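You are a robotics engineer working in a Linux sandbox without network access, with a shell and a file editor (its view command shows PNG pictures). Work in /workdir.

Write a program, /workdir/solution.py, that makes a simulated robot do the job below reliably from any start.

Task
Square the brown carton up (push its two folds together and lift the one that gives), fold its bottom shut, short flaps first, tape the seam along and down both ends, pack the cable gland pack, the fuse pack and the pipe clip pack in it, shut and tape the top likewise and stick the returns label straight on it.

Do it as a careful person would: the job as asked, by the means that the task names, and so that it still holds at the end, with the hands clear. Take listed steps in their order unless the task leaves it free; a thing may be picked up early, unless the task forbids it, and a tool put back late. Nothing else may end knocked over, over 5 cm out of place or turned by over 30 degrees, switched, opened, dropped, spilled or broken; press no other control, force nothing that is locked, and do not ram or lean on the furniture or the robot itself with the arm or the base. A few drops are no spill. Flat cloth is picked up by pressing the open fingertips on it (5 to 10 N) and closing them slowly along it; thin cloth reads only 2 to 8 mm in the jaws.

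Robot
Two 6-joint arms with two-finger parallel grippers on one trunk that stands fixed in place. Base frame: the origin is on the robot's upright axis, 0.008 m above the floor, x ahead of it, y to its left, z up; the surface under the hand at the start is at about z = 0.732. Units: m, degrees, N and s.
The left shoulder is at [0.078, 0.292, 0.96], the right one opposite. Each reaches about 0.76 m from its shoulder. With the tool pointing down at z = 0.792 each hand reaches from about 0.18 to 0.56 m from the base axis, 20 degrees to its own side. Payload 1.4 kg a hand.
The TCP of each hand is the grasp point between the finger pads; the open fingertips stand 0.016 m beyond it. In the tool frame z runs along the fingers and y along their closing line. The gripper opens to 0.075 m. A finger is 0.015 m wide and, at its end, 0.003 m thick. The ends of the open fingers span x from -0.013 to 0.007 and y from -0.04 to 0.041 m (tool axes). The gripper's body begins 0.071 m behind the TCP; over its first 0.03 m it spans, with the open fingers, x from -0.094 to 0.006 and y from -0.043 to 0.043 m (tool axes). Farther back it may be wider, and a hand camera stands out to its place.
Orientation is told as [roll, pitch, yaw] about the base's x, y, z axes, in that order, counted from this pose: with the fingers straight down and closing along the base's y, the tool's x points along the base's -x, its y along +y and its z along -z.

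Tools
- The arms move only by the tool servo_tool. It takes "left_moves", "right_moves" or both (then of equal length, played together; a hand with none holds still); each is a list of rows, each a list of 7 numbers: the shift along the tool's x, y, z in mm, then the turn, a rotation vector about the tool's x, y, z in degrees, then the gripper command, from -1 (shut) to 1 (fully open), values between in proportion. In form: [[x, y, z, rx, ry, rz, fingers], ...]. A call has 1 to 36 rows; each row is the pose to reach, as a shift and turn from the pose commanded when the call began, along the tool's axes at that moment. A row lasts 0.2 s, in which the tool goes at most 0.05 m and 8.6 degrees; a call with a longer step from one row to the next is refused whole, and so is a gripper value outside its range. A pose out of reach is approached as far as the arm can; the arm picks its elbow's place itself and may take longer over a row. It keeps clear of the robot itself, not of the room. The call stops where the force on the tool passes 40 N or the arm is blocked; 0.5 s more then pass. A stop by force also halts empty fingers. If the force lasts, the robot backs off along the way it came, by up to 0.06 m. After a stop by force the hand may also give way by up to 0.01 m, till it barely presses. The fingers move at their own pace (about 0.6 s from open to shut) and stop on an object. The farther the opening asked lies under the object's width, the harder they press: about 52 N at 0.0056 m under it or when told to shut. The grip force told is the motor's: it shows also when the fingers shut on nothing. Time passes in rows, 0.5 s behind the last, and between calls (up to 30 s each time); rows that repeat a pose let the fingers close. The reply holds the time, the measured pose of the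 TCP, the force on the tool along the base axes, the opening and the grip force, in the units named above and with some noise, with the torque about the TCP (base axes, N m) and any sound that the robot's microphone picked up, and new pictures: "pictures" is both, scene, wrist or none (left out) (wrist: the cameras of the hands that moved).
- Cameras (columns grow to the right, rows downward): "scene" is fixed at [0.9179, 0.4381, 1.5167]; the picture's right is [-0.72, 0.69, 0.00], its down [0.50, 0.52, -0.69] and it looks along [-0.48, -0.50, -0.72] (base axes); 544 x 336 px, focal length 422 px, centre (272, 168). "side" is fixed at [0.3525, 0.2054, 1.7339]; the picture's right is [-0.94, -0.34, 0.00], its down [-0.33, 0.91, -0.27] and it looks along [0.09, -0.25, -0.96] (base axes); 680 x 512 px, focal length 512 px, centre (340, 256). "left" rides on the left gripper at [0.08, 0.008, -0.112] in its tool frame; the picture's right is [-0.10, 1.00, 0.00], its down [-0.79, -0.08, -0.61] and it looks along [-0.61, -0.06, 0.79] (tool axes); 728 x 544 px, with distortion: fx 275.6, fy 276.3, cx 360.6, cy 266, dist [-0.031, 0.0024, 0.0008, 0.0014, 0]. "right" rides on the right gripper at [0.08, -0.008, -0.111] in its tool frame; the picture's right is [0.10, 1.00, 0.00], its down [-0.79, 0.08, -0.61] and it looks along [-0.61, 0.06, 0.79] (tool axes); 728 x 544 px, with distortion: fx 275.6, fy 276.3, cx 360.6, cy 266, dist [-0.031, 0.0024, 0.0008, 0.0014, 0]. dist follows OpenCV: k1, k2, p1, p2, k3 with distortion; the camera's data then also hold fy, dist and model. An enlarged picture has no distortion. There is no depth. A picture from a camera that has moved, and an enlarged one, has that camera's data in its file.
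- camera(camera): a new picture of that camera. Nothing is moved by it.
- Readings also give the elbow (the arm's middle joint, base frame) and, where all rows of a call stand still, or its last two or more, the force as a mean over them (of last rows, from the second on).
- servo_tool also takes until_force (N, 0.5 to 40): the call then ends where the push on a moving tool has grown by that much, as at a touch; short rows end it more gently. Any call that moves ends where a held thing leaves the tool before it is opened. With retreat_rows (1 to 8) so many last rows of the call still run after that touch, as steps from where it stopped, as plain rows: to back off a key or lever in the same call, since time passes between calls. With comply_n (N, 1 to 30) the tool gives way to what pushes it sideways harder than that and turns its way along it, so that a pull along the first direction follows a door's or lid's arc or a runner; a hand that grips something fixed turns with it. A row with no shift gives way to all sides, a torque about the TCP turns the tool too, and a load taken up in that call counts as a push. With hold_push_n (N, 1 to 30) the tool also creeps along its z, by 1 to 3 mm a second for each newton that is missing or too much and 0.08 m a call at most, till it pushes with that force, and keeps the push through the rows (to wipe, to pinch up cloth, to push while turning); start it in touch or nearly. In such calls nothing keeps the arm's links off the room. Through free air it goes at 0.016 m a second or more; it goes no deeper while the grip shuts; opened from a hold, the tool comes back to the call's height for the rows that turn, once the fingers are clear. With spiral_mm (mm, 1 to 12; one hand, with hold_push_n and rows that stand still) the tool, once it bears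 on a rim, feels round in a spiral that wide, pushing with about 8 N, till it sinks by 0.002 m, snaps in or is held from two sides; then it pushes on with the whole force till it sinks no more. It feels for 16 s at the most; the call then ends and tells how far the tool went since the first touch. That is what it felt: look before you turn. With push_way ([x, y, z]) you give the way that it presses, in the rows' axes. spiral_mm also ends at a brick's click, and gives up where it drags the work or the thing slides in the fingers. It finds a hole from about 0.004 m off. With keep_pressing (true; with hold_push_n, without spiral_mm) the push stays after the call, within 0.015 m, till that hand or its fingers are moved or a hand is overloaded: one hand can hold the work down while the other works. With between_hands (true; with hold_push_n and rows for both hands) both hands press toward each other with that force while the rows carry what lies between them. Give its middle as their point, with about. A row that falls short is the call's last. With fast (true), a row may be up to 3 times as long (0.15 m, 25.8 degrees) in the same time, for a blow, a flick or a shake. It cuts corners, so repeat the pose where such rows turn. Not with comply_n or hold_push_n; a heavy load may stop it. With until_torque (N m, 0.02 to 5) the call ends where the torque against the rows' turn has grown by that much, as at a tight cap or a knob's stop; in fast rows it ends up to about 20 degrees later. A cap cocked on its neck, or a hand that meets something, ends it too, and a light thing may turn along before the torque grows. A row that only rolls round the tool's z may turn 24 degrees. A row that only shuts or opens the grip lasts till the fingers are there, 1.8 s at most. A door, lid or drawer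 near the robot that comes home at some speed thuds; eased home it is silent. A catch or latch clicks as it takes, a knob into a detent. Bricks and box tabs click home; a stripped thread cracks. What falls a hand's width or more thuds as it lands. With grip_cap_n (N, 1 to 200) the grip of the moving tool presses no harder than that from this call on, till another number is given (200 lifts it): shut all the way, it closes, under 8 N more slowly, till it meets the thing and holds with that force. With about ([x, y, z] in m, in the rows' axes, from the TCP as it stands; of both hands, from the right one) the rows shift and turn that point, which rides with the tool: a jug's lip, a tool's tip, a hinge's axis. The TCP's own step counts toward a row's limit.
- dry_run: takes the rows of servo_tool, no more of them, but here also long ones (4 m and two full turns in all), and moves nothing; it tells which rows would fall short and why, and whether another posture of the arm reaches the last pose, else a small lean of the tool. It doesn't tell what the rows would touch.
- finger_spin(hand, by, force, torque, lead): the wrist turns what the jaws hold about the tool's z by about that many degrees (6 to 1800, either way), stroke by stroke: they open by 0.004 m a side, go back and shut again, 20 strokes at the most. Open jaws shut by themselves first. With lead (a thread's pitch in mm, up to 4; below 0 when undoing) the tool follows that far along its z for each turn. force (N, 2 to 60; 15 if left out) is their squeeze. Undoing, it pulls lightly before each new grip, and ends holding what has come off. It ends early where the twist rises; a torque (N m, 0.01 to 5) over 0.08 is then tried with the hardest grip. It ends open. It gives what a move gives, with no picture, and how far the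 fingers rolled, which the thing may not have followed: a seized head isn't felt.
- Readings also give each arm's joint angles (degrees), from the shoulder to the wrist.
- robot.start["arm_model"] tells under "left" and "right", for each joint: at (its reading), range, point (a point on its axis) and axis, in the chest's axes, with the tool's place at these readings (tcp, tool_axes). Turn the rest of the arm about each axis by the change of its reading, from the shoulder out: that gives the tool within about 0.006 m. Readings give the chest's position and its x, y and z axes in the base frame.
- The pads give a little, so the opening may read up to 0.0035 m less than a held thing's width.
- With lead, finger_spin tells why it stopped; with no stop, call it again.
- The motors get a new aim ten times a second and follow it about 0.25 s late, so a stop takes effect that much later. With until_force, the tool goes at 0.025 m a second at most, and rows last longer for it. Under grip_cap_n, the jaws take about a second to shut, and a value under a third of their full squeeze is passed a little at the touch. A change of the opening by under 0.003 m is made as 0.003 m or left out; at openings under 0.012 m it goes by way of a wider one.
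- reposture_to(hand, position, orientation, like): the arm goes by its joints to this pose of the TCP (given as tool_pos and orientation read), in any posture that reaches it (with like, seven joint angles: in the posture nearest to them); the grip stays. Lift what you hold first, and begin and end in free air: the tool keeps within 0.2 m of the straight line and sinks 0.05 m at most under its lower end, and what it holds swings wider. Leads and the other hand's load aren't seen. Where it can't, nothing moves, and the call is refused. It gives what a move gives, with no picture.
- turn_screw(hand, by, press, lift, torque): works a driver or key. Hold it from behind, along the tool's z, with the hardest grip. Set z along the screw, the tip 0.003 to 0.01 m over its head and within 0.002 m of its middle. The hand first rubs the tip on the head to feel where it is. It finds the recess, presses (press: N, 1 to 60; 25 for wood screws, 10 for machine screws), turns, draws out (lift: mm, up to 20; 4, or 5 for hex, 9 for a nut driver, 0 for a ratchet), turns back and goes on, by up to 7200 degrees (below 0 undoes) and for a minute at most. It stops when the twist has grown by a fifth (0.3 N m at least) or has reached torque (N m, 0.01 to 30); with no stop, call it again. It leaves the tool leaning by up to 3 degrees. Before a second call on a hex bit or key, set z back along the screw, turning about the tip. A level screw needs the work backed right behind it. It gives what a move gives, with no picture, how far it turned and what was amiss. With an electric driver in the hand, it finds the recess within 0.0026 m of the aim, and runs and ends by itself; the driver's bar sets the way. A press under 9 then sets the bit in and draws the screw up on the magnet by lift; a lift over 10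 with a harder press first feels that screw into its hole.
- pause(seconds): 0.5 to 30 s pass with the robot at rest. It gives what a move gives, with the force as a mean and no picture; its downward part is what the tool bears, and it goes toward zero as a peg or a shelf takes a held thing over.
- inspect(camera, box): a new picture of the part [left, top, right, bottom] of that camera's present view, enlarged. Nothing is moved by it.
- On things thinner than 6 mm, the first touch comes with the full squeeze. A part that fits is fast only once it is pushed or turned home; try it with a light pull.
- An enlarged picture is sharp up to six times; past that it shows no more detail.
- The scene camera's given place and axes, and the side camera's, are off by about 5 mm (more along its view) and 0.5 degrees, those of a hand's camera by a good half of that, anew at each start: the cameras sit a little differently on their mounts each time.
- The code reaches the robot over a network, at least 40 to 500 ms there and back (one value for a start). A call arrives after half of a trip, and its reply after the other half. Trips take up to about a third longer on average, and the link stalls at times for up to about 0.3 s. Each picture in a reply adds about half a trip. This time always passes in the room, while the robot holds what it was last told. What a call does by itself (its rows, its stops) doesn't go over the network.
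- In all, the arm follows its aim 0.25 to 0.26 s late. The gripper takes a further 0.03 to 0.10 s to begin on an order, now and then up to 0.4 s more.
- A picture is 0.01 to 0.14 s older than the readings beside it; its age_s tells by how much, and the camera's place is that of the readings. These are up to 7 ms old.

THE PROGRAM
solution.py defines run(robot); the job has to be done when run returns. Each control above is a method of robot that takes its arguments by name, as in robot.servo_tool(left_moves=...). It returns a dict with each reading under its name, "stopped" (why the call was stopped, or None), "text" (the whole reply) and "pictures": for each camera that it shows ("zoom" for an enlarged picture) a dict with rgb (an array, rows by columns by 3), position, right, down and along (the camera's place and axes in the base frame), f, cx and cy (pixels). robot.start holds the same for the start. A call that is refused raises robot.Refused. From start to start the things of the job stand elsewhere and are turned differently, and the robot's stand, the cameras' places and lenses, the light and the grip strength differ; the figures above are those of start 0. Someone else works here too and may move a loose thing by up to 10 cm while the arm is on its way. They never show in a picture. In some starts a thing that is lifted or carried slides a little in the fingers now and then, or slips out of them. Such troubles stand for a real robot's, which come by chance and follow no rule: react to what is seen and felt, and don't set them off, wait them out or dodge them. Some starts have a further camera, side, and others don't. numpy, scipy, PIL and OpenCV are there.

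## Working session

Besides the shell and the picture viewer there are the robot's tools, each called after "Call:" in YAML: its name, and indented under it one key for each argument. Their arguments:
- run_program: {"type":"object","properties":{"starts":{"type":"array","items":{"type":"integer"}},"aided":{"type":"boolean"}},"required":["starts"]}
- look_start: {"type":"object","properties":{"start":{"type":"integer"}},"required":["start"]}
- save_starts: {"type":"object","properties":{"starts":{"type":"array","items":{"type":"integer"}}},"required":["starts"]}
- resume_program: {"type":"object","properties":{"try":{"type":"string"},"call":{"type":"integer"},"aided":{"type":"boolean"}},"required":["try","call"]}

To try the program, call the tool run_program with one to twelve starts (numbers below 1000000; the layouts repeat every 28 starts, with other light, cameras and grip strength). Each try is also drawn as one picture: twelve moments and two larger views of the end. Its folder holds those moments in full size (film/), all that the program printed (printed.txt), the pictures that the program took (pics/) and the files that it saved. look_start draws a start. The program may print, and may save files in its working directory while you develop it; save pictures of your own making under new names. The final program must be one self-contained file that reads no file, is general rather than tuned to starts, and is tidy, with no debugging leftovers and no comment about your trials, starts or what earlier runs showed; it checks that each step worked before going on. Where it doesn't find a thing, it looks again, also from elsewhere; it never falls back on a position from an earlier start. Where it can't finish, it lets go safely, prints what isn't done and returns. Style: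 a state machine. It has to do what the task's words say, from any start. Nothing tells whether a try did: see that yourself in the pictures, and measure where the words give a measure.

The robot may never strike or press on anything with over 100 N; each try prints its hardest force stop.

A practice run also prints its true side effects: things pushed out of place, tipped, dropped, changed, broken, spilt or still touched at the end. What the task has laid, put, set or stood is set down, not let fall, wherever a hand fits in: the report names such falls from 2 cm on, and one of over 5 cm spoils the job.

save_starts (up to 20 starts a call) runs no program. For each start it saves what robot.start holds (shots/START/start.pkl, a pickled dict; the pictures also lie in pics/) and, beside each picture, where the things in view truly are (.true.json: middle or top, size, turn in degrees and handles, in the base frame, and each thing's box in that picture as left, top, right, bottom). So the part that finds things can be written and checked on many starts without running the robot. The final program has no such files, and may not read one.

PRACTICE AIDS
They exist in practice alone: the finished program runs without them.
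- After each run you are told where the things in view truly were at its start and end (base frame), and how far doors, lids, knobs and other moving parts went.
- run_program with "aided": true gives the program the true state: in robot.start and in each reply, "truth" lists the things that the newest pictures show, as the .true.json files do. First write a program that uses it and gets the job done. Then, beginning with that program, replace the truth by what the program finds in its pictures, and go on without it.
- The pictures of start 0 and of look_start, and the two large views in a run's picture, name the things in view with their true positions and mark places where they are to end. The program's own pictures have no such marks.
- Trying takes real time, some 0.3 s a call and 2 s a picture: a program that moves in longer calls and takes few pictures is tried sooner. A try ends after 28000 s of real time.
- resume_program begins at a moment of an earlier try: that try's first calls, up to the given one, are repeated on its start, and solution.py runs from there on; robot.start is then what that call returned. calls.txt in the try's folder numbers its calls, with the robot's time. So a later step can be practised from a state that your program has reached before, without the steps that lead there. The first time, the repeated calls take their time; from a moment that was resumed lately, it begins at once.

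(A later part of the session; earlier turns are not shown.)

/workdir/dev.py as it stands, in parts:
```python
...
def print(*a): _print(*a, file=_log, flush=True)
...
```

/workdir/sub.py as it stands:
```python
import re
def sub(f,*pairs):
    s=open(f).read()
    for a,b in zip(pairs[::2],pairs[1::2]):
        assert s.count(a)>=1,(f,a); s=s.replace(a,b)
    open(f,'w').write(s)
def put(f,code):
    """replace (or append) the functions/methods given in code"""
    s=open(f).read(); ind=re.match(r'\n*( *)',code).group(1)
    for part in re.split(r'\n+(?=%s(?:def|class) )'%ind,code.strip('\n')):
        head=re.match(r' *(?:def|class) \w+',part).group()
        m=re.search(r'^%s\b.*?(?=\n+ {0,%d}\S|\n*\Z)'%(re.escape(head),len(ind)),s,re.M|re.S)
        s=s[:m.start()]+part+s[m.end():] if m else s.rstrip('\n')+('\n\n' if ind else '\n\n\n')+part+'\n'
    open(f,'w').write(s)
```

```bash
cd /workdir && cat job1.py; W=150 ./lg 134_93 50 165 "settle|travel"
```

```text
class Squaring(Looking):
    """From the flat carton to the tube that stands bottom up."""

    def arrange(self):
        """Makes room: puts packs aside and slides the flat carton to where both hands can get at its folds."""
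        room, body = self.room, self.body
        if self.carton and self.glimpse():
            return self.stand
        self.carton, self.work = None, plan_place(room)
        for _ in range(4):
            self.sight(room.flat)
            path, claimed = plan_layout(body.arms, room, self.work)
            for pack in room.packs:
                if pack.block().distance(claimed).min() < 0.01:
                    self.put_aside(pack, claimed)
            if len(path) == 1:
                return self.square
            choices = [(0, 0.1, 0.01), (-0.04, 0.15, 0.01), (-0.09, 0.16, 0.01)], [(0, -0.1, 0.011)]
            self.slide(body.arms, path, [points @ path[3, :3, :3] for points in choices], room.around())
            room.flat.T = path[-1]
        raise Setback('the flat carton does not slide into place')

    def square(self):
        """Pushes the folds together, lifts the right one, and folds the carton well past square, since it springs back.
        With each attempt the right finger meets its fold at another height."""
        body, room = self.body, self.room
        slants = rate_squaring(body.arms, room.flat.T[None], room.around(*room.packs))[1][0]
        gap = (0.011, 0.007, 0.014)[self.setbacks['square'] % 3]

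        def ways(stage, force, down=(0, 0), raised=0.0):
            A, B = (room.flat.T @ T for T in at_folds(*stage, slants=slants, gap=gap))
            push = force * unit(app(B, TIP) - app(A, TIP))
            return (Way(A, push * [1, 1, 0] - down[0] * Z, 0),
                    Way(shifted(B, raised * Z), -push - down[1] * Z, np.interp(stage[0], [20, 45], [gap, 0.025])))

        def squeeze(*steps, speed=0.06):
            for step in steps:
                body.move(*ways(*step), speed=speed)
                if max(np.linalg.norm(arm.error()) for arm in body.arms) > 0.045:
                    raise Setback('a finger has slipped off its fold')
            return np.linalg.norm(app(self.left.T, TIP) - app(self.right.T, TIP))

        def let_go():
            body.move(*(backed(arm.goal, 0.05) for arm in body.arms), speed=0.1)

        flat, beside = (2,), (2, 0, 0.035, 0.009)
        self.bring({arm: Way(shifted(way.T, 0.04 * Z), gap=way.gap) for arm, way in zip(body.arms, ways(beside, 0))})
        if not self.sight(room.flat):
            return self.arrange
        span = squeeze((beside, 0), (beside, 0, (4, 3)), (flat, 8, (4, 3)), (flat, 12, (5, 4)), speed=0.05)
        squeeze((flat, 14, (5, -1), 0.02), (flat, 21, (6, -1), 0.03), speed=0.04)
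        if squeeze(((18,), 20, (5, 0)), ((26,), 16, (4, 0)), ((34,), 13, (4, 0))) > span - 0.018:
            squeeze(((18,), 13, (4, 0)), (flat, 10), (beside, 0))
            let_go()
            raise Setback('the carton has not opened')
        squeeze(((45,), 9, (4, 0)), ((57,), 6, (4, 0)), ((70,), 5, (3, 0)))
        squeeze(*((overfolded(corner), 5, (-0.5, -0.5)) for corner in (90, 110, 125, 140)), speed=0.08)
        body.wait(8)
        squeeze(((120, 22, 0.08), 3), ((97, 0, 0.09), 1.5), ((88, 0, 0.09), 0.5), ((80, 0, 0.09, 0.012), 0))
        let_go()
        self.carton = Carton(room.flat.T @ LYING)
        self.locate()
        if abs(self.carton.corner - 90) < 15:
            self.done.add('square the carton')
        return self.stand

    def stand(self):
        """Takes the lying carton by its upper flap and stands it on its other end."""
        if self.carton.B[2, 2] > 0.5:
            return self.take_pack if self.carton.upper_end() == 'top' else self.turn_gun
        self.lift_by_flap()
        return self.stand

    def lift_by_flap(self):
        """Where the hand cannot get at the flap, the carton is only brought back to where it ought to lie."""
        body, arm, carton = self.body, self.left, self.carton
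        path = stand_path(carton, self.work)
        try:
            poses, balls, _ = plan_stand(arm, path, carton.corner, self.room.around())
        except Setback:
            return self.lift_by_walls(0.02 * Y, 0.102, self.work @ ON_ITS_SIDE if carton.lower == SHUT else self.room.flat.T @ LYING)
        self.stand_by(self.right, [Balls(balls.reshape(-1, 4))] + [block for B in path for block in carton.at(B).blocks()])
        body.travel(arm, poses[0], self.obstacles(), 0.05)
        if self.moved():
            return
        body.go(arm, [poses[1], Way(shifted(poses[1], 0.005 * Z), gap=0.018)], speed=0.1)
        if body.grip(arm, 0, 40) < 0.001:
            raise Setback('the flap was missed')
        arm.carry(1.0, app(inv(poses[2]), path[1, :3, 3]))
        standing = shifted(self.work, -carton.ends()[0] * Z)
        carton.others = [standing, carton.B]
        body.go(arm, list(poses[2:-2]), speed=0.12)
        body.settle(arm)
        body.go(arm, poses[-2], speed=0.04)
        carton.B = standing
        arm.carry()
        body.go(arm, [poses[-2], Way(poses[-2], gap=0.012)], rest=3)
        body.grip(arm, 0.05)
        body.go(arm, poses[-1], speed=0.1)
        self.locate()

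    def lift_by_walls(self, pivot, height, there):
        """Both hands lift the carton between two fingertips, under which it is free to swing, and set it down in a new pose."""
        body, carton = self.body, self.carton
        try:
            path, plans = plan_lift(body.arms, carton, there, pivot, self.room.z + height, self.room.around())
        except Setback:
            return self.shove(there)

        def lead(k, squeeze, lift=0.0, speed=0.06):
            body.move(*(Way(plan.poses[k], arm.sign * squeeze * path[k][:3, 0] + lift * Z) for arm, plan in zip(body.arms, plans)), speed=speed)
            if max(np.linalg.norm(arm.error()) for arm in body.arms) > 0.016:
                body.move(*(shifted(arm.goal, -0.03 * arm.sign * path[k][:3, 0]) for arm in body.arms), speed=speed)
                body.clear(*body.arms)
                raise Setback('the carton has slipped from between the hands')

        self.bring({arm: Way(plan.poses[0], gap=0) for arm, plan in zip(body.arms, plans)})
        if self.moved():
            return
        body.settle(*body.arms)
        for squeeze in (0, 3, SQUEEZE):
            lead(1, squeeze)
        carton.others = [there, path[3] @ inv(path[2]) @ carton.B]
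        for k in (2, 3, 4, 5):
            lead(k, SQUEEZE, 0.5, 0.04)
        carton.B = there
        for k, squeeze in ((5, 3), (5, 0), (6, 0)):
            lead(k, squeeze)
        for arm in body.arms:
            self.rest(arm, self.obstacles())
        self.locate()

    def shove(self, there):
        plan, arm = plan_shove(self.body.arms, self.carton, there, self.room.around())
        self.prod(arm, plan, self.moved)
        self.locate()

    def centre(self, loose=()):
        """Finds the standing carton, and brings it back to the work place if it has strayed."""
        for _ in range(3):
            B = self.locate(loose)
            off, turn = np.linalg.norm((B - self.work)[:2, 3] - [0.01, 0]), heading(B[:, 0]) - heading(self.work[:, 0])
            if off < 0.04 and -6 < turn < 10 and overreach(B) < max(0.015, overreach(self.work) + 0.012):
                break
            if self.carton.lower == OPENED and max(self.carton.upper) < 30:
                self.lift_by_flap()
            else:
                height = -self.carton.ends()[0]
                self.lift_by_walls(0.02 * Z, height + 0.023, shifted(self.work, height * Z))
        return self.carton.B
= 54 arrange 192s wall 2  @472,92,746 y-62 t0
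~ 58 carton True 4 share 0.97 ('507,23', -61) ('472,92,746', -62.0)
  61 slide l 492,124,752 e 1,2,1 F 0,-1,-9 g 0 | r 523,-77,751 e -0,-2,-1 F 0,1,-7 g 0
  62 slide l 531,63,757 e 20,-16,6 F -1,-2,-5 g 0 | r 459,-128,750 e -20,-10,-3 F -1,-1,-6 g 0
  63 slide l 529,66,793 e -1,3,-4 F -0,0,2 g 0 | r 456,-128,790 e -2,1,0 F 0,-0,1 g 0
~ 67 carton True 4 share 0.94 ('499,-27', -91) ('502,50,746', -91.0)
= 67 square 219s wall 2  @500,-25,750 y-91 t0
~ 73 carton True 4 share 0.82 ('499,-27', -91) ('502,50,746', -91.0)
  74 squeeze l 506,174,746 e -1,0,-1 F 0,-0,-1 g 0 | r 499,-231,747 e 0,0,-0 F -0,0,0 g 11
  75 squeeze l 506,174,745 e -2,1,-2 F -0,-0,-4 g 0 | r 497,-232,743 e -2,-1,-4 F -0,0,-3 g 11
  76 squeeze l 503,163,745 e -5,-1,-2 F 3,-9,-10 g 0 | r 497,-210,746 e -2,12,-1 F 0,7,-4 g 11
  77 squeeze l 503,162,746 e -5,-3,-1 F 2,-13,-10 g 0 | r 497,-209,746 e -2,13,-1 F 0,10,-4 g 10
  78 squeeze l 503,161,746 e -5,-3,-1 F 2,-15,-10 g 0 | r 498,-206,775 e -1,16,8 F -0,12,1 g 10
  79 squeeze l 502,158,746 e -6,-6,-1 F 2,-21,-10 g 0 | r 504,-190,809 e 4,32,32 F -0,17,-3 g 10
!SETBACK 79 a finger has slipped off its fold ['square:2041', 'squeeze:2030']
square: a finger has slipped off its fold
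  80 come_away l 504,166,745 e -3,2,-2 F 2,-1,-3 g 0 | r 502,-216,790 e 3,5,12 F 0,-1,1 g 11
  82 retrace l 506,166,746 e -1,2,-1 F 2,-1,-3 g 0
  83 retrace l 506,166,746 e -1,2,-1 F 2,-1,-3 g 0
  84 retrace l 506,166,746 e -1,2,-1 F 2,-1,-3 g 0
  85 retrace l 506,166,746 e -1,2,-1 F 2,-1,-3 g 0
  86 retrace l 506,173,746 e -1,-0,-1 F 0,-0,-1 g 0
  87 retrace l 506,173,746 e -1,-0,-1 F 0,-0,-1 g 0
  88 retrace l 507,174,786 e -0,0,-1 F -1,0,1 g 0
= 89 arrange 240s wall 4  @502,-20,753 y-91 t0
~ 93 carton True 4 share 0.86 ('501,-21', -91) ('504,55,746', -91.0)
  96 slide l 511,79,752 e 0,1,0 F 1,-1,-8 g 0 | r 492,-122,751 e 0,-1,-1 F 0,1,-8 g 0
  97 slide l 468,82,752 e -17,3,0 F -2,-1,-8 g 0 | r 526,-117,753 e 21,3,0 F 1,0,-3 g 0
  98 slide l 468,83,792 e -1,1,1 F 0,0,1 g 0 | r 524,-117,789 e -2,-0,-3 F -0,-0,3 g 0
~ 102 carton True 4 share 0.98 ('490,-16', -73) ('470,59,746', -73.0)
  106 fetch l 348,264,755 e -1,-0,-0 F -0,-0,-2 g 75
  107 grip l 346,263,753 e -3,-1,-2 F 0,0,-2 g 52
  108 fetch l 348,264,778 e -1,-0,1 F -0,-0,3 g 52
~ 109 hold ('2,0,1', '0,0,0', '349,262,780') ('350,263,784', 0)
~ 111 hold ('-1,0,0', '0,0,0', '458,341,789') ('458,341,793', 0)
  112 put l 461,341,775 e 1,1,2 F 0,-0,-3 g 52
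  115 put l 461,340,760 e 1,0,-0 F 0,-0,-2 g 52
  116 release l 459,340,754 e 1,1,-1 F -0,-0,-2 g 52
  117 grip l 457,340,753 e -2,0,-2 F 0,-0,-2 g 75
  118 release l 447,338,813 e -1,1,-1 F -0,-0,3 g 75
~ 121 cable gland pack True 3 share 0.88 ('463,341', -166) ('461,340,764', -165.0)
= 121 square 277s wall 2  @492,-13,750 y-73 t0
~ 127 carton True 4 share 0.95 ('490,-15', -73) ('470,59,746', -73.0)
  128 squeeze l 438,179,744 e 0,2,-0 F 0,-1,-3 g 0 | r 552,-208,750 e -2,-0,-1 F 0,0,-0 g 6
  129 squeeze l 437,181,742 e -1,3,-3 F 0,-1,-6 g 0 | r 549,-208,745 e -4,-1,-6 F -0,-0,-2 g 6
  130 squeeze l 442,168,743 e 1,-1,-2 F 3,-8,-6 g 0 | r 538,-190,746 e -12,8,-5 F -1,7,-4 g 6
  131 squeeze l 442,167,743 e 2,-2,-1 F 4,-11,-6 g 0 | r 537,-189,745 e -14,10,-6 F -2,11,-5 g 6
  132 squeeze l 442,166,743 e 2,-2,-1 F 4,-13,-6 g 0 | r 541,-184,774 e -10,15,4 F -3,12,-0 g 5
  133 squeeze l 448,154,744 e 8,-15,-0 F 5,-16,-3 g 0 | r 532,-152,810 e -18,47,30 F -4,15,-4 g 6
!SETBACK 133 a finger has slipped off its fold ['square:2041', 'squeeze:2030']
square: a finger has slipped off its fold
  134 come_away l 445,163,742 e 5,-6,-2 F -0,1,0 g 0 | r 551,-195,791 e 0,3,11 F 0,-0,-0 g 6
  136 retrace l 445,163,742 e 5,-6,-2 F -0,1,0 g 0
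  137 retrace l 445,163,742 e 5,-6,-2 F -0,1,0 g 0
  138 retrace l 445,163,742 e 5,-6,-2 F -0,1,0 g 0
  139 retrace l 445,163,742 e 5,-6,-2 F -0,1,0 g 0
  140 retrace l 441,172,743 e 3,-5,-2 F -0,2,1 g 0
  141 retrace l 441,172,743 e 3,-5,-2 F -0,2,0 g 0
  142 retrace l 436,176,784 e -2,-1,-1 F 0,1,1 g 0
= 143 arrange 299s wall 38  @495,-40,794 y-75 t0
~ 147 carton False 4 share 0.32 False ('480,17,746', -75.0)
~ 149 carton False 1 share 0.30 False ('480,17,746', -75.0)
~ 151 carton False 2 share 0.41 False ('480,17,746', -75.0)
~ 153 carton False 3 share 0.48 False ('480,17,746', -75.0)
~ 155 carton False 3 share 0.38 False ('480,17,746', -75.0)
~ 157 carton False 3 share 0.28 False ('480,17,746', -75.0)
~ 159 carton False 3 share 0.35 False ('480,17,746', -75.0)
~ 161 carton False 3 share 0.25 False ('480,17,746', -75.0)
!SETBACK 161 the carton is not to be seen ['arrange:2001', 'sight:1810', 'seek:1789']
arrange: the carton is not to be seen
  162 come_away l 495,136,876 e 1,-0,0 F 0,-0,-1 g 0 | r 305,-303,1024 e -2,-3,2 F -0,0,-1 g 0
= 164 arrange 321s wall 38  @495,-40,794 y-75 t0
```

```bash
cd /workdir && W=150 ./lg 134_91 0 27; grep SETB runs/134_start91/log.txt | head -1
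```

```text
= 0 survey 0s wall 2  @437,-193,748 y-62 t0
  1 travel r 302,-257,1023 e -2,-0,1 F 0,-0,-1 g 0
  2 travel l 305,256,1022 e 1,-1,0 F 0,0,-0 g 0
= 6 measure 7s wall 2  @437,-193,748 y-62 t0
  9 travel l 329,-46,928 e 1,-2,0 F 0,-1,-0 g 0
  11 travel l 381,17,885 e -0,-1,-1 F -0,1,1 g 0
  13 travel l 481,-14,929 e -0,0,2 F 1,-1,0 g 0
  15 travel l 334,-151,978 e 1,2,-1 F -0,0,0 g 0
  17 travel l 238,-123,894 e 1,0,-3 F -1,1,1 g 0
  19 travel l 304,-23,890 e -2,-0,-2 F -1,3,2 g 0
!SETBACK 20 no free way for the left arm ['measure:1751', 'travel:450']
measure: no free way for the left arm
= 20 survey 25s wall 2  @437,-193,748 y-62 t0
  21 travel r 302,-257,1023 e -2,-0,1 F 0,-0,-1 g 0
  22 travel l 303,258,1022 e -0,1,-0 F -1,0,3 g 0
= 26 measure 33s wall 2  @437,-193,748 y-62 t0
!SETBACK 20 no free way for the left arm ['measure:1751', 'travel:450']
```

```bash
cd /workdir && grep -c "slipped off its fold\|has not opened" runs/*/log.txt | grep -v ":0"; python3 - <<'E'
import glob,re,numpy as np
for f in sorted(glob.glob('runs/1[0-3]*/log.txt')):
    L=[l for l in open(f) if ' squeeze ' in l][:13]
    if len(L)<6: continue
    out=[];s0=None
    for k,l in enumerate(L):
        m=re.findall(r'[lr] (\S+) e (\S+) F (\S+)',l); p=[np.array(eval(x[0].replace('-0,','0,')),float) for x in m]; e=[np.linalg.norm([float(v) for v in x[1].split(',')]) for x in m]
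        s=np.linalg.norm(p[0]-p[1])
        if k==3: s0,p0=s,p
        if k>3: out.append('%3.0f/%3.0f/%2.0f'%(s0-s,p[1][2]-p0[1][2],max(e)))
    print(f[5:-8].replace('start',''),' '.join(out))
E
```

```text
runs/104_start71/log.txt:2
runs/134_start93/log.txt:4
104_65   4/ 26/16  11/ 49/31  14/ 59/27  14/ 65/12  22/ 87/15  36/111/18  50/124/10  74/135/ 9 120/142/10
104_67   1/ 26/16  11/ 46/24  15/ 58/23  14/ 65/16  23/ 90/16  37/113/18  52/126/13  74/136/13 119/142/10
104_68 114/ 42/78 172/ 69/115 167/ 73/115 138/ 81/93 120/ 93/79  97/109/58  90/124/40  99/138/29 136/148/26
104_69   1/ 25/12   6/ 39/16  12/ 47/14  14/ 68/15  21/ 88/16  37/111/19  49/123/ 8  71/137/ 7 114/146/10
104_70   4/ 25/14  13/ 46/28  14/ 54/22  14/ 64/11  23/ 88/16  38/110/17  50/124/ 9  73/134/ 7 120/142/13
104_71   1/ 25/21   5/ 38/25   3/ 43/17   2/ 56/14  -0/ 69/12  -0/ 37/13   0/  0/15 -38/ -5/ 8 -44/ -4/ 3
104_72   3/ 24/18  11/ 41/27  11/ 46/19  13/ 63/18  21/ 86/19  32/107/16  46/122/10  68/135/ 7 114/144/ 8
110_27   4/ 28/18  13/ 47/27  14/ 54/21  13/ 68/18  24/ 98/26  33/113/17  47/126/14  69/136/14 115/143/13
110_57  28/  4/12  31/  5/13  33/ 33/13  43/ 55/28  43/ 60/20  46/ 81/20  57/104/28  68/118/20  80/132/15
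110_66   3/ 28/17  13/ 57/35  16/ 64/30  19/ 85/31  27/103/32  36/118/24  49/128/13  69/138/12 116/142/11
110_68   3/ 28/12  13/ 50/28  16/ 60/25  14/ 68/12  25/ 97/25  33/110/14  48/123/ 9  70/135/ 7 116/147/13
110_69   3/ 28/15  10/ 45/25  11/ 49/15  12/ 68/14  22/ 91/18  34/112/19  45/125/ 9  68/137/ 7 112/145/10
110_73   3/ 27/15  10/ 48/28  12/ 55/22  15/ 74/20  22/ 92/21  33/108/14  46/122/12  66/137/11 110/146/12
110_74   4/ 28/16  11/ 46/25  11/ 50/17  13/ 67/12  21/ 90/17  33/111/16  46/125/ 7  69/134/ 6 116/145/10
119_27   3/ 26/15  12/ 49/29  14/ 56/22  12/ 65/14  22/ 94/22  34/114/20  48/126/12  69/136/11 118/142/15
119_57   4/ 29/18  11/ 48/29  12/ 51/19  16/ 72/19  24/ 95/25  36/112/20  43/125/11  67/137/10 114/146/14
119_69   3/ 28/20  11/ 46/29  11/ 49/21  13/ 71/21  24/ 95/29  34/109/21  43/124/ 7  65/137/ 6 110/146/10
119_71   1/ 26/16   9/ 44/25   9/ 49/18  14/ 69/18  24/ 92/22  35/109/18  45/125/ 8  66/138/ 5 110/146/ 6
119_75   4/ 24/13  13/ 49/28  12/ 52/17  12/ 62/12  19/ 88/13  33/113/17  47/126/10  71/136/ 7 117/142/11
119_76   2/ 25/12  10/ 42/21  15/ 59/24  15/ 73/16  21/ 93/18  36/114/19  51/128/13  71/137/ 8 119/143/11
119_90   1/ 29/15  10/ 50/27  11/ 57/21  15/ 77/21  22/ 95/22  34/110/14  46/124/12  66/137/11 112/146/ 8
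124_77   1/ 26/14  10/ 46/26  12/ 57/23  11/ 67/12  19/ 90/15  33/114/19  47/127/12  69/138/10 114/145/ 9
124_78   2/ 28/16  13/ 53/34  16/ 60/27  15/ 71/18  24/ 94/23  36/110/19  49/123/11  70/133/ 9 116/141/13
124_79   1/ 25/11  11/ 46/23  12/ 60/23  12/ 76/17  26/104/30  38/120/25  51/131/15  76/140/13 120/145/15
124_80   3/ 31/16  13/ 53/32  15/ 60/26  14/ 71/16  22/ 92/19  35/114/20  48/125/10  69/135/ 7 114/143/ 9
124_81   3/ 30/15  15/ 56/34  17/ 67/32  16/ 76/21  20/ 92/17  32/112/16  44/124/11  66/136/11 116/144/13
124_86   3/ 28/13  13/ 49/28  15/ 58/25  16/ 75/20  24/ 93/21  33/109/13  46/122/ 8  66/138/ 8 111/147/14
124_87   3/ 28/17  12/ 50/30  13/ 56/24  14/ 69/16  23/ 94/23  34/113/19  46/125/13  68/136/13 113/145/11
134_82   2/ 27/14  13/ 49/28  14/ 55/21  16/ 71/16  25/ 95/24  36/111/18  48/124/11  68/135/10 114/145/13
134_83   2/ 26/13  11/ 49/27  12/ 54/20  14/ 74/18  20/ 93/20  34/112/18  47/125/10  70/135/ 8 112/144/14
134_84   3/ 28/19  14/ 55/37  15/ 59/28  15/ 70/19  22/ 92/22  35/110/20  47/123/11  68/136/ 8 115/143/ 8
134_85   2/ 30/16  13/ 52/32  14/ 61/28  14/ 70/16  24/ 95/24  33/109/16  45/123/13  66/136/11 112/145/13
134_88   3/ 25/12  12/ 51/29  13/ 56/22  12/ 66/10  21/ 93/18  36/114/21  50/126/11  72/136/ 8 115/142/11
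134_89   2/ 25/12  11/ 46/24  12/ 55/19  12/ 68/13  23/ 95/21  36/115/21  50/127/11  73/137/ 9 116/141/11
134_92   4/ 29/17  14/ 55/35  16/ 66/32  17/ 76/22  25/ 97/26  37/112/20  49/124/11  69/134/ 9 115/144/10
134_93   3/ 29/18  17/ 63/45 -32/  4/ 2 -34/ -1/ 7   0/  0/15   3/ -1/18   6/ 28/18  47/ 64/59
134_94   3/ 27/16  13/ 51/31  14/ 59/27  12/ 68/13  20/ 93/19  31/112/17  47/128/13  69/138/10 117/143/11
```

```bash
cd /workdir && python3 - <<'E'
from sub import *
sub('job1.py','for arm in body.arms) > 0.045:','for arm in body.arms) > 0.065:','> span - 0.018:','> span - 0.011:')
E
cat job3.py; W=150 ./lg 134_83 268 345 "settle|travel|retrace|False [12] "
```

```text
class Taping(Folding):
    """Taping the seam of whichever end is up."""

    def turn_gun(self):
        """The wrist cannot take the gun in the working hold as it lies, so it is first laid down turned."""
        gun = self.room.gun
        self.park = self.fetch(self.right, gun, lambda: plan_park(self.right, self.room, self.work))
        self.home = gun.T if self.home is None else self.home
        self.put(self.right, gun, self.park)
        return self.fold_short_flaps

    def take_gun(self):
        gun, holds = self.room.gun, Holds(WORKING_HOLD[None], WORKING_HOLD[None], 0)

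        def planner():
            return plan_carry(self.right, gun, holds, gun.T[None], self.obstacles(gun))

        self.centre((1, 3))
        try:
            planner()
        except Setback:
            self.turn_gun()
        self.fetch(self.right, gun, planner)
        return self.cover

    def cover(self):
        """The left hand shuts both long flaps and stays on them."""
        body, arm, gun, B = self.body, self.left, self.room.gun, self.locate((1, 3))
        R = plan_cover(arm, B, self.room.around(), gun_balls(self.right, gun, B, [(SEAM[2], ON_TOP, -35)])[:1]).poses[0, :3, :3]
        body.travel(arm, shifted(covering(B, R, 45).T, 0.05 * Z), self.obstacles(), OPEN)
        if self.moved():
            return self.cover
        body.go(arm, covering(B, R, 40), speed=0.08)
        body.settle(arm, tries=1)
        force = 0
        for angle in (52, 60, 68, 76, 84, 90):
            body.go(arm, covering(B, R, angle, force + 2.5), speed=0.06, rest=1)
            force = min(20, arm.resistance(-Z))
        body.go(arm, covering(B, R, 90, 24), speed=0.06, rest=1)
        if not -0.035 < arm.error()[2] < 0.004:
            raise Setback('the long flaps do not shut')
        self.carton.upper = SHUT
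        self.glimpse()
        return self.start_tape

    def roll(self, stations, pitch, force=0.0, toward=None):
        """Leads the roller through stations (x, z) of the carton's frame, pressing toward a direction of that frame.
        If the left hand is on the carton it pushes against that. Returns whether tape was heard to come off the roll."""
        B, (left, right), heard = self.carton.B, self.body.arms, ''
        normals = [] if toward is None else [B[:3, :3] @ toward]
        push = force * sum(normals, 0 * Z)
        brace = Way(left.goal, [*(-0.7 * push[:2]), left.force[2]]) if left.force.any() else None
        for x, z in stations:
            right.correct(normals)
            self.body.move(brace, Way(gun_at(B, x, z, pitch) @ self.room.gun.held, push), speed=0.03)
            heard += self.body.heard
            if right.gap < 0.01:
                self.check_hold(right, self.room.gun)
            if np.linalg.norm(right.error()) > 0.025:
                raise Setback('the roller is off the seam')
        self.torn |= 'snap' in heard
        return 'rip' in heard

    def stick(self, stations, pitch, toward):
        """Rolls the tape on. Where none comes off the roll, the gun is swung a little to either side and pressed harder."""
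        gun, missed, ahead = self.room.gun, 0, unit(np.subtract(stations[1], stations[0]))

        def swing(station, angle):
            eased = self.roll([station], pitch, 0, toward)
            gun.held = gun.held @ pose(R=rot(Y, angle))
            gun.burden(self.right, gun.held)
            return self.roll([station], pitch, 0, toward) or eased

        for station in stations:
            for angle, lead, force in RUBS:
                if angle and swing(station, angle) or self.roll([station + lead * ahead], pitch, force, toward):
                    missed = 0
                    break
            else:
                missed += 1
            if missed > 1:
                raise Setback('the tape does not stick')

    def start_tape(self):
        """Tapes up the right end and as far along the seam as the left hand leaves room. The roller tells if the carton gives way."""
        self.body.travel(self.right, gun_at(self.carton.B, 0.16, LEG[0], -35) @ self.room.gun.held, self.obstacles())
        self.check_hold(self.right, self.room.gun)
        self.roll([(0.14, LEG[0]), (0.134, LEG[0])], -35)
        self.torn = False
        self.stick([(ON_WALL, z) for z in LEG], -35, -X)
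        self.roll([(ON_WALL, 0.043)], -35, 3, -X)
        self.carton.B = self.carton.B @ pose(min(0, self.right.error() @ self.carton.B[:3, 0] + 0.004) * X)
        self.roll([(ON_WALL, 0.05)], -35, 1.5, -X)
        self.roll([(0.128, 0.06), (0.127, 0.069), (0.118, 0.072), (0.102, 0.069)], -35)
        self.stick([(x, ON_TOP) for x in SEAM[:3]], -35, -Z)
        self.withdraw(self.left)
        return self.finish_tape

    def finish_tape(self):
        """Tapes the rest of the seam and down the left end, and draws the gun away until the tape parts."""
        body, (left, right), gun, B = self.body, self.body.arms, self.room.gun, self.locate()
        self.stick([(x, ON_TOP) for x in SEAM[3:]], -18, -Z)
        self.roll([(-0.103, ON_TOP)], -18, 3, -Z)
        self.roll([(-0.108, ON_TOP)], -18, 1.5, -Z)
        self.roll([(-0.114, 0.07)], -12)
        self.roll([(-0.126, 0.069)], -4)
        self.roll([(-0.133, 0.06), (-0.133, 0.042)], 5)
        steady, force = plan_steady(body.arms, gun, B, self.room.around(), 0.008 * self.setbacks['finish_tape'])
        body.travel(left, backed(steady, 0.03), self.obstacles(), 0)
        body.go(left, [steady, Way(steady, -force / 2 * Z), Way(steady, -force * Z)], speed=0.04)
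        self.roll([(-ON_WALL, LEG[2])], 5, 2, X)
        self.stick([(-ON_WALL, z) for z in LEG[::-1]], 5, X)
        self.roll([(-ON_WALL, LEG[0]), (-0.135, LEG[0])], 5)
        self.withdraw(left)
        self.roll([(-0.15, LEG[0])], 5)
        body.go(right, plan_cut(right, gun, B, self.obstacles(), left).poses[-1], speed=0.04)
        if 'snap' not in body.heard:
            raise Setback('the tape has not parted')
        if self.torn and self.setbacks['finish_tape'] < 2:
            raise Setback('the tape has torn on the way')
        self.done.add('tape the ' + self.carton.upper_end())
        return self.park_gun

    def park_gun(self):
        if self.room.gun.held is not None:
            self.put(self.right, self.room.gun, self.park)
        return self.return_gun if self.carton.upper_end() == 'top' else self.turn_over

    def return_gun(self):
        gun = self.room.gun
        self.put(self.right, gun, self.fetch(self.right, gun, lambda: plan_return(self.right, gun, self.home, self.obstacles(gun))))
        distance, angle = apart(*(T @ pose(gun.middle) for T in (gun.T, self.home)))
        if distance > 0.04 or angle > 25:
            return self.return_gun
        self.done.add('put the tape gun back')
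        return self.take_label
  268 cover l 417,-63,923 e -7,4,-3 F 1,-1,-7 g 48
  269 cover l 416,-63,914 e -7,4,-4 F 1,-1,-9 g 45
  270 cover l 416,-63,908 e -7,4,-4 F 2,-1,-11 g 44
  271 cover l 411,-60,899 e -13,7,-13 F 0,-0,-23 g 44
~ 273 carton 0.901060070671378 2 share 0.90 467,-110,856 y-37.8 c86 90,90,90,90
= 273 start_tape 504s wall 87 bbf=90 fbf=90 lbf=90 rbf=90 @472,-107,858 y-38 t90
!STOP 274 stopped in row 15 (right hand): the held thing left the tool; the commanded pose is now the measured one
start_tape: an arm has met something
  276 come_away l 424,-70,919 e 0,-3,7 F 1,-0,-2 g 45 | r 489,-300,843 e 9,4,12 F -0,0,-2 g 0
~ 287 tape gun True 3 share 0.35 ('519,-384', 151) ('552,-394,760', 151.0) 0,0,100 0
= 287 take_gun 528s wall 88 bbf=52 fbf=53 lbf=88 rbf=88 @470,-0,858 y-47 t90
~ 291 carton 0.6523605150214592 4 share 0.65 468,-2,856 y-48.8 c89 90,53,90,53
~ 297 carton 0.7996894409937888 4 share 0.80 466,-4,856 y-47.7 c88 90,53,90,53
  301 lead l 390,86,883 e -2,1,7 F 11,-16,1 g 0 | r 546,-89,882 e 1,-1,-2 F 1,1,-0 g 0
  302 lead l 391,85,882 e -1,1,7 F 12,-16,1 g 0 | r 544,-86,882 e -1,1,-2 F -1,2,-0 g 0
  303 lead l 392,85,882 e -1,1,7 F 14,-19,1 g 0 | r 542,-85,882 e -3,2,-2 F -4,5,0 g 0
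  304 lead l 391,85,887 e -1,1,8 F 14,-18,2 g 0 | r 542,-85,883 e -3,3,-3 F -4,5,0 g 0
  305 lead l 389,-34,883 e -3,7,5 F 10,-15,-2 g 0 | r 553,-195,886 e -4,5,-1 F -3,3,2 g 0
  306 lead l 389,-34,884 e -3,7,5 F 10,-15,-2 g 0 | r 553,-194,886 e -4,5,-0 F -3,3,2 g 0
  307 lead l 391,-35,884 e -2,5,8 F 9,-13,-0 g 0 | r 557,-194,883 e -2,4,-0 F -4,4,1 g 0
  308 lead l 388,-35,878 e -4,5,3 F 6,-10,-1 g 0 | r 556,-195,881 e -3,3,-2 F -1,1,1 g 0
  309 lead l 385,-33,873 e -7,7,-3 F 5,-10,-1 g 0 | r 557,-198,875 e -2,1,-8 F 0,-0,1 g 0
  310 lead l 361,-14,870 e -13,9,-6 F 5,-8,0 g 0 | r 575,-214,884 e -2,2,1 F -1,-1,1 g 0
!reach 311 right [ -11.   77.   26.   97.   11. -105.]
  311 lead l 339,9,871 e -14,11,-5 F 7,-13,-1 g 0 | r 567,-226,874 e -32,10,-10 F -5,-2,3 g 0
!SETBACK 311 the carton has slipped from between the hands ['take_gun:2252', 'centre:2139', 'lift_by_walls:2118', 'lead:2105']
take_gun: the carton has slipped from between the hands
!reach 312 right [ -11.   77.   26.   97.   11. -105.]
  312 come_away l 339,9,871 e -14,11,-5 F 7,-13,-1 g 0 | r 567,-226,873 e -32,10,-10 F -5,-3,3 g 0
!reach 314 right [ -11.   77.   26.   97.   11. -105.]
!reach 315 right [ -11.   71.   26.   96.   16. -100.]
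!SHORT 315 right row 2 (row 2: joint 4 at its end (1 is at the shoulder); short by 0.013 m and 2.0 degrees)
= 315 take_gun 562s wall 88 bbf=52 fbf=53 lbf=88 rbf=88 @475,-114,858 y-43 t90
~ 319 carton 0.7009966777408638 4 share 0.70 471,-117,856 y-42.9 c87 90,52,90,52
~ 319 carton 0.7009966777408638 4 share 0.70 471,-117,856 y-42.9 c87 90,52,90,52
~ 319 carton 0.7009966777408638 4 share 0.70 471,-117,856 y-42.9 c87 90,52,90,52
!SHORT 320 right 4 (row 4: the arm can't take that pose from this posture; short by 0.02 m and 1.0 degrees)
~ 323 tape gun True 2 share 0.97 ('515,-380', 150) ('552,-394,760', 151.0)
  328 fetch r 647,-93,978 e 44,315,243 F 10,-39,-41 g 50
!SHORT 329 right row 3 (row 3: the arm is stretched; short by 0.013 m and 1.0 degrees)
  329 ease r 642,-116,1001 e 39,292,23 F -11,-42,-46 g 50
  330 grip r 642,-116,1003 e 39,292,25 F -11,-42,-47 g 50
!reach 331 right [-9. 48. 26. 88. 98. 17.]
  331 release r 627,-167,989 e 42,231,-45 F -28,-32,-56 g 50
~ 333 tape gun True 2 share 0.97 ('511,-384', 150) ('552,-394,760', 151.0)
!SHORT 334 right row 6 (row 6: the arm is stretched; short by 0.011 m and 0.0 degrees)
~ 337 tape gun True 2 share 0.96 ('514,-381', 150) ('552,-394,760', 151.0)
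!SHORT 339 right row 1 (row 1: the arm is stretched; short by 0.018 m and 4.0 degrees)
!SHORT 342 right row 1 (row 1: the arm is stretched; short by 0.007 m and 0.0 degrees)
  342 fetch r 657,14,953 e 55,423,219 F 10,-60,-23 g 50
!SHORT 343 right (row 19: the arm can't take that pose from this posture; short by 0.005 m and 0.0 degrees)
  343 ease r 613,-152,1041 e 10,256,88 F -19,-34,-64 g 50
  344 grip r 613,-152,1041 e 10,256,88 F -19,-34,-64 g 50
!SHORT 345 right  (row 2: the arm can't take that pose from this posture; short by 0.013 m and 0.0 degrees)
  345 release r 610,-165,1030 e 26,233,21 F -30,-31,-68 g 50
```

```bash
cd /workdir && grep -n "^  27[5-9] \|^  28[0-3] \|^  29[2-9] \|^  300\|^  31[1-9] \|^  32[0-7] \|^!S.* 27[45]" runs/134_start83/log.txt | cut -d: -f2- | sed 's/bbf.*@/@/' | cut -c1-170; sed -n '274,277p;311,315p;320,321p' runs/134_start83/calls.txt | cut -c1-420
```

```text
!STOP 274 stopped in row 15 (right hand): the held thing left the tool; the commanded pose is now the measured one
!SETBACK 275 an arm has met something ['start_tape:2320', 'travel:451', 'go:441', 'move:391', 'play:2682', 'play:434']
  276 come_away l 424,-70,919 e 0,-3,7 F 1,-0,-2 g 45 | r 489,-300,843 e 9,4,12 F -0,0,-2 g 0 # wall 87 @479,-113,858 y-38 t90 
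  277 travel r 305,-300,1023 e -3,0,1 F -0,-0,-1 g 0 # wall 87 @480,-113,858 y-38 t90 
  278 retrace l 424,-70,919 e 0,-3,7 F 1,-0,-2 g 45 # wall 87 @480,-113,858 y-38 t90 
  279 retrace l 424,-70,919 e 0,-3,7 F 1,-0,-2 g 45 # wall 87 @480,-113,858 y-38 t90 
  280 retrace l 422,-68,927 e -2,-1,9 F 1,-0,-1 g 45 # wall 88 @478,-113,859 y-38 t90 
  281 travel l 302,303,1034 e -6,3,12 F 4,-0,-17 g 0 # wall 88 @470,-0,858 y-47 t90 
  282 travel r 350,-369,1001 e -2,1,0 F 1,-1,-1 g 0 # wall 88 @470,-0,858 y-47 t90 
  292 travel l 361,117,869 e -15,14,-7 F 15,-20,1 g 0 # wall 88 @470,-0,858 y-47 t90 
  293 travel r 562,-106,884 e 1,1,0 F -1,-0,-0 g 0 # wall 88 @470,-0,858 y-47 t90 
  298 settle l 371,106,883 e -5,3,7 F 14,-20,2 g 0 # wall 88 @470,-0,858 y-47 t90 
  299 settle l 378,104,887 e 1,1,12 F 13,-18,2 g 0 # wall 88 @470,-0,858 y-47 t90 
  300 settle l 375,104,885 e -1,1,9 F 13,-18,2 g 0 # wall 88 @470,-0,858 y-47 t90 
  311 lead l 339,9,871 e -14,11,-5 F 7,-13,-1 g 0 | r 567,-226,874 e -32,10,-10 F -5,-2,3 g 0 # wall 88 @475,-114,858 y-43 t90 
  312 come_away l 339,9,871 e -14,11,-5 F 7,-13,-1 g 0 | r 567,-226,873 e -32,10,-10 F -5,-3,3 g 0 # wall 88 @475,-114,858 y-43 t90 
  313 travel l 304,306,1034 e -4,6,12 F 3,-1,-13 g 0 # wall 88 @475,-114,858 y-43 t90 
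  314 retrace r 567,-226,873 e -32,10,-10 F -5,-3,3 g 0 # wall 88 @475,-114,858 y-43 t90 
  315 travel r 565,-237,938 e 258,63,-84 F -66,17,-64 g 0 # wall 88 @475,-114,858 y-43 t90 
  320 travel r 613,-139,1023 e 23,260,233 F 2,-27,-57 g 50 # wall 88 @475,-114,858 y-43 t90 
  324 travel r 613,-134,991 e 25,265,210 F -2,-31,-54 g 50 # wall 88 @475,-114,858 y-43 t90 
  325 settle r 650,-114,1004 e 62,286,223 F 21,-29,-49 g 50 # wall 88 @475,-114,858 y-43 t90 
  326 settle r 648,-144,958 e 60,256,177 F -2,-36,-38 g 50 # wall 88 @475,-114,858 y-43 t90 
  327 settle r 651,-146,998 e 63,253,217 F 11,-29,-46 g 50 # wall 88 @475,-114,858 y-43 t90 
274 448.7 s servo_tool
275 450.3 s servo_tool
276 451.9 s servo_tool
277 454.5 s servo_tool
311 502.1 s servo_tool
312 503.1 s servo_tool
313 507.5 s servo_tool
314 508.5 s servo_tool
315 509.9 s servo_tool
320 515.4 s servo_tool
321 515.6 s camera
```

```bash
cd /workdir && W=150 ./lg 134_88 140 200 "False [12] " | sed 's/# wall.*//'; grep -c SHORT runs/1[0-3]*/log.txt | grep -v ":0"; sed -n '1,/^class Arm/p' core.py | grep -n "JOINT_\|LEAST_BEND"
```

```text
  140 travel r 434,-541,792 e 1,3,-4 F -0,-0,0 g 50
  141 settle r 430,-543,794 e -3,1,-2 F -0,-0,3 g 50
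  142 settle r 435,-546,796 e 2,-2,0 F -0,-0,2 g 50
  143 settle r 430,-542,795 e -3,2,-1 F -0,-0,2 g 50
  144 fetch r 437,-544,746 e -4,0,-0 F 0,0,-0 g 50
  145 settle r 443,-546,750 e 2,-2,3 F 0,0,-1 g 50
  146 grip r 444,-545,750 e 2,-1,3 F -0,0,-1 g 22
  147 fetch r 630,-579,788 e 0,-0,-2 F -0,0,0 g 22
~ 148 hold ('0,0,0', '0,0,0', '486,-527,789') ('492,-523,780', 1)
  149 travel r 490,-419,793 e 0,-4,2 F 2,1,-3 g 22
~ 150 hold ('0,0,0', '0,0,0', '358,-495,793') ('361,-486,781', 5)
  151 put r 497,-418,792 e 7,-3,13 F 2,1,-4 g 22
  152 settle r 497,-417,789 e 7,-2,10 F 2,2,-6 g 22
  153 settle r 496,-417,786 e 6,-1,7 F 1,2,-6 g 22
  154 settle r 496,-416,784 e 6,-1,5 F 1,2,-7 g 22
  155 put r 497,-417,780 e 7,-2,14 F 2,2,-7 g 22
  156 release r 349,-538,750 e 7,-2,9 F -2,-2,-10 g 22
!STOP 157 stopped in row 1 (right hand): the force on the tool passed its limit at 40 N (the readings are from after the stop); the commanded pose is 
!SETBACK 158 an arm has met something ['turn_gun:2243', 'put:1885', 'release:1965', 'grip:465', 'go:441', 'move:391', 'play:2682', 'play:434']
turn_gun: an arm has met something
  159 come_away l 475,-11,1010 e -2,-1,-3 F -1,1,2 g 50 | r 336,-537,739 e 0,0,0 F 0,0,-0 g 50
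  160 travel l 305,302,1019 e -2,2,-3 F -1,-0,3 g 0
  161 retrace r 336,-537,739 e -0,-0,-0 F 0,0,0 g 50
  162 retrace r 341,-540,740 e -1,-4,-1 F 1,1,2 g 22
  163 retrace r 341,-540,739 e -1,-4,-1 F 1,1,1 g 22
  164 retrace r 333,-533,743 e -10,3,-10 F 1,1,7 g 22
  165 retrace r 333,-533,743 e -10,3,-11 F 1,1,7 g 22
  166 retrace r 333,-533,743 e -10,3,-11 F 1,1,7 g 22
  167 retrace r 333,-533,743 e -10,3,-11 F 1,1,7 g 22
  168 retrace r 336,-535,757 e -7,1,-9 F 0,1,7 g 22
  169 travel r 293,-303,1012 e -15,-3,-10 F 1,1,11 g 22
= 169 turn_gun 354s wall 89  @433,-90,865 y-45 t90
!SOUND 170 ['thud']
  170 travel r 437,-542,798 e -1,-0,-2 F -0,0,1 g 50
~ 174 tape gun True 3 share 0.90 ('371,-315', -12) ('333,-307,768', -11.0)
  175 travel r 270,-316,802 e 1,-3,-1 F -0,0,-1 g 50
  177 travel r 264,-314,791 e -3,-0,-3 F -0,-0,-1 g 50
  178 settle r 266,-314,796 e -1,0,2 F 0,0,3 g 50
  179 settle r 270,-315,795 e 3,-1,1 F -0,-0,-1 g 50
  180 settle r 265,-314,793 e -2,0,-1 F -0,0,1 g 50
  181 fetch r 265,-314,743 e -1,-0,-1 F -0,0,-4 g 50
  182 grip r 265,-314,743 e -2,1,-1 F -0,0,-3 g 22
  183 fetch r 462,-389,785 e 2,2,-1 F -2,1,2 g 22
~ 184 hold ('0,0,0', '0,0,0', '332,-309,785') ('336,-309,786', 0)
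  185 travel r 469,-413,791 e -1,2,-0 F -1,-1,1 g 22
~ 186 hold ('0,0,0', '0,0,0', '337,-489,792') ('339,-482,793', 0)
  187 put r 472,-414,778 e 2,1,-0 F -1,-1,1 g 22
  188 put r 471,-415,767 e 1,0,2 F -1,-0,0 g 22
  189 release r 311,-550,744 e 0,-1,2 F -0,-1,-4 g 22
  190 grip r 311,-550,743 e 0,-1,1 F -0,-1,-4 g 50
  191 release r 309,-549,814 e -2,1,-1 F -0,0,1 g 50
~ 194 tape gun True 3 share 0.91 ('366,-457', 50) ('341,-484,768', 51.0)
= 194 fold_short_flaps 378s wall 89  @433,-90,865 y-45 t90
~ 198 carton 0.6887755102040817 4 share 0.69 436,-90,864 y-45.5 c90 1,0,2,0
  199 travel l 379,11,1010 e 2,-3,0 F 0,-0,-0 g 50
  200 travel r 499,-163,1008 e -0,1,-1 F -0,-0,-0 g 50
runs/100_start64/log.txt:1
runs/104_start65/log.txt:6
runs/104_start69/log.txt:1
runs/110_start27/log.txt:4
runs/110_start69/log.txt:1
runs/110_start71/log.txt:5
runs/119_start66/log.txt:6
runs/119_start69/log.txt:1
runs/119_start90/log.txt:4
runs/134_start83/log.txt:16
109:JOINT_LOW = np.array([-148, -88, 2, -88, 2, -118.0])
110:JOINT_HIGH = np.array([173, 118, 175, 88, 178, 118.0])
113:LEAST_BEND = 12                                         # an elbow that is stretched straight may lock
```

```bash
cd /workdir; grep -h -A2 SHORT runs/119_start66/log.txt runs/119_start90/log.txt | sed 's/# wall.*//' | cut -c1-150 | head -24; cat job2.py
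```

```text
!SHORT 100 left  row 1 (row 1: joint 3 at its end (1 is at the shoulder); short by 0.012 m and 2.0 degrees)
  100 retrace l 692,282,741 e 46,-7,-48 F 21,-1,-10 g 75 
!SHORT 101 left  row 1 (row 1: the arm is stretched; short by 0.012 m and 0.0 degrees)
  101 retrace l 694,279,739 e 11,-0,-4 F 24,-2,-20 g 75 
  102 retrace l 689,281,727 e 5,2,-16 F 25,-2,-20 g 49 
--
!SHORT 109 left  w 12 (row 12: joint 4 at its end (1 is at the shoulder); short by 0.011 m and 1.0 degrees)
  109 travel l 349,298,1043 e 41,-2,21 F 4,0,-25 g 49 
= 109 arrange 203s wall 2 
--
!SHORT 114 left  (row 10: the arm can't take that pose from this posture; short by 0.032 m and 4.0 degrees)
!SOUND 114 ['thud, thud']
  114 travel l 589,120,905 e -6,101,112 F 35,-31,-55 g 75 
--
!SHORT 120 left   (row 1: the arm can't take that pose from this posture; short by 0.019 m and 7.0 degrees)
  120 travel l 588,121,904 e 41,72,29 F 2,-16,-9 g 0 
~ 121 fuse pack False 1 share 0.00 False ('83,182,56', -43.0)
--
!SHORT 130 left  row 3 (row 3: the arm is stretched; short by 0.033 m and 6.0 degrees)
  130 travel l 677,113,888 e 156,-274,-14 F -79,90,144 g 0 
~ 131 fuse pack False 3 share 0.00 False ('83,182,56', -43.0)
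--
!SHORT 449 left  row 7 (row 7: the arm would meet the other arm; short by 0.009 m and 1.0 degrees)
!SETBACK 450 an arm has met something ['stow_pack:2259', 'go:439', 'move:389', 'play:2503', 'play:432']


class Folding(Squaring):
    """Folding the flaps of whichever end is up."""

    def fold_short_flaps(self):
        """Both hands push them in at once, and past level, since they spring back."""
        body, B = self.body, self.centre((0, 2))
        plans = plan_shorts(body.arms, B, self.room.around())

        def ways(angle, force=0.0):
            return [Way(short_poses(B, side, plan.poses[0, :3, :3], [angle])[0], -force * flap_frame(B, side, angle)[:3, 0],
                        short_gap(angle)) for plan, side in zip(plans, (2, 0))]

        self.bring({arm: Way(plan.poses[0], gap=short_gap(0)) for arm, plan in zip(body.arms, plans)})
        if self.moved():
            return self.fold_short_flaps
        for angle in (-5, -3, 6, 15, 24, 33, 42, 52, 62, 72, 82, 92, 103, 114, 114):
            body.move(*ways(angle, np.interp(angle, [0, 20, 40, 60, 100], [0, 3.5, 4.5, 4.5, 2.5])), speed=0.08)
            for arm in body.arms:
                if np.linalg.norm(arm.error()) > 0.03:
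                    raise Setback('a short flap does not follow')
                arm.correct()
        body.wait(8)
        for angle in (90, 65):
            body.move(*ways(angle), speed=0.08)
        body.move(*(backed(arm.goal, 0.08) for arm in body.arms), speed=0.1)
        self.carton.upper = (68, 0, 68, 0)
        return self.fold_long_flaps

    def fold_long_flaps(self):
        """The far flap goes half way and keeps the short ones down while the near one is shut. Let go, they spring
        back only part of the way."""
        body, (left, right), B, around = self.body, self.body.arms, self.centre((1, 3)), self.room.around()
        fold, hold = plan_far_flap(body.arms, self.carton, around)
        self.bring({left: Way(fold.poses[0], gap=STRIDES[0].gap), right: Way(hold.poses[0], gap=0)})
        if self.moved():
            return self.fold_long_flaps
        for stride, mine, other in list(zip(STRIDES, fold.poses, hold.poses))[1:]:
            down = -3 * Z * (stride.up < 0.01)
            body.move(Way(mine, down, stride.gap), Way(other, down), speed=0.08)
        if body.grip(left, 0, 30) > 0.007:
            body.go(right, hold.poses[0], speed=0.1)
            hold = plan_free(right, B, around, left)
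            body.travel(right, hold.poses[0], self.obstacles())
            body.go(right, [hold.poses[1], Way(hold.poses[1], -7 * Z)], speed=0.06, rest=5)
            if left.gap > 0.007:
                raise Setback('the far long flap is caught')
        pinch = left.T
        body.move(Way(pinch, -5 * Z), hold.poses[0], speed=0.1)
        self.carton.upper = (90, 57, 90, max(0, self.carton.upper[3] - 5))
        left.carry(contact=app(inv(pinch) @ B, [-0.005, 0.06, 0.06]))
        force = self.shut_flap(right, 3, 0.75, lambda angle: turned(pinch, app(pinch, TIP + 0.012 * X), B[:3, 0], -20 * ramp(angle, 25, 60)))
        left.carry()
        body.move([Way(left.T, gap=0.008), Way(shifted(left.T, 0.008 * B[:3, 1] + 0.018 * Z), gap=0.05)],
                  Way(right.goal, -(force + 4) * Z), speed=0.06, rest=2)
        body.go(left, backed(left.goal, 0.07), speed=0.1)
        self.carton.upper = (90, 32, 90, 90)
        self.shut_flap(left, 1, 0.4, lambda angle: at(on_long_flap(self.carton.B, 3, 90, out=0.052), right.goal[:3, :3])[0])
        body.wait(5)
        body.move(*([shifted(arm.T, on_long_flap(B, side, 52, off) - on_long_flap(B, side, 90)) for off in (0.005, 0.04)]
                    for arm, side in ((left, 1), (right, 3))), speed=0.06)
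        self.carton.upper = (88, 52, 88, 52)
        self.done.add('fold the ' + self.carton.upper_end())
        return self.take_gun

    def shut_flap(self, arm, side, share, beside):
        """A fingertip shuts a long flap with the force that this is found to take, which is returned. The other
        hand, which is on the carton, takes a share of that force and tells how the carton gives way. Under the force the
        flap trails behind what the arm reads."""
        body, carton, other, around = self.body, self.carton, self.body.other(arm), self.room.around()
        R, first = plan_push(arm, carton, side, around, other), carton.upper[side]
        body.travel(arm, pushing(carton.B, side, R, first, 0.025), around + carton_blocks(carton.B, carton.upper), 0)
        self.glimpse()
        B = carton.B
        body.move(**{arm.name: pushing(B, side, R, first, 0.008), other.name: Way(beside(first), other.force)}, speed=0.06)
        body.settle(arm, tries=1)
        angle, force, down, before = first - 2, 0, other.force, other.error()
        for _ in range(24):
            angle = min(90, angle + np.interp(angle - first, [15, 40], [7, 12]))
            H, sway = flap_frame(B, side, max(32, angle)), (other.error() - before) * [1, 1, 0]
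            force += np.interp(angle - first, [22, 38], [2, 0.7])
            push = -force * flap_frame(B, side, max(32, angle - force * np.interp(angle, [40, 80], [0.9, 0.2])))[:3, 0]
            body.move(**{arm.name: Way(shifted(pushing(B, side, R, angle), sway), push),
                         other.name: Way(beside(angle), down - share * push * [1, 1, 0])}, speed=0.06)
            force, lag = arm.resistance(-H[:3, 0]), arm.error() @ H[:3, 0]
            if force > 18 or np.linalg.norm(arm.error()) > 0.03:
                break
            if angle == 90 and lag < 0.008:
                return force
            angle -= np.clip(np.degrees(lag / 0.06), 0, 6)
        raise Setback('a long flap is caught')
```

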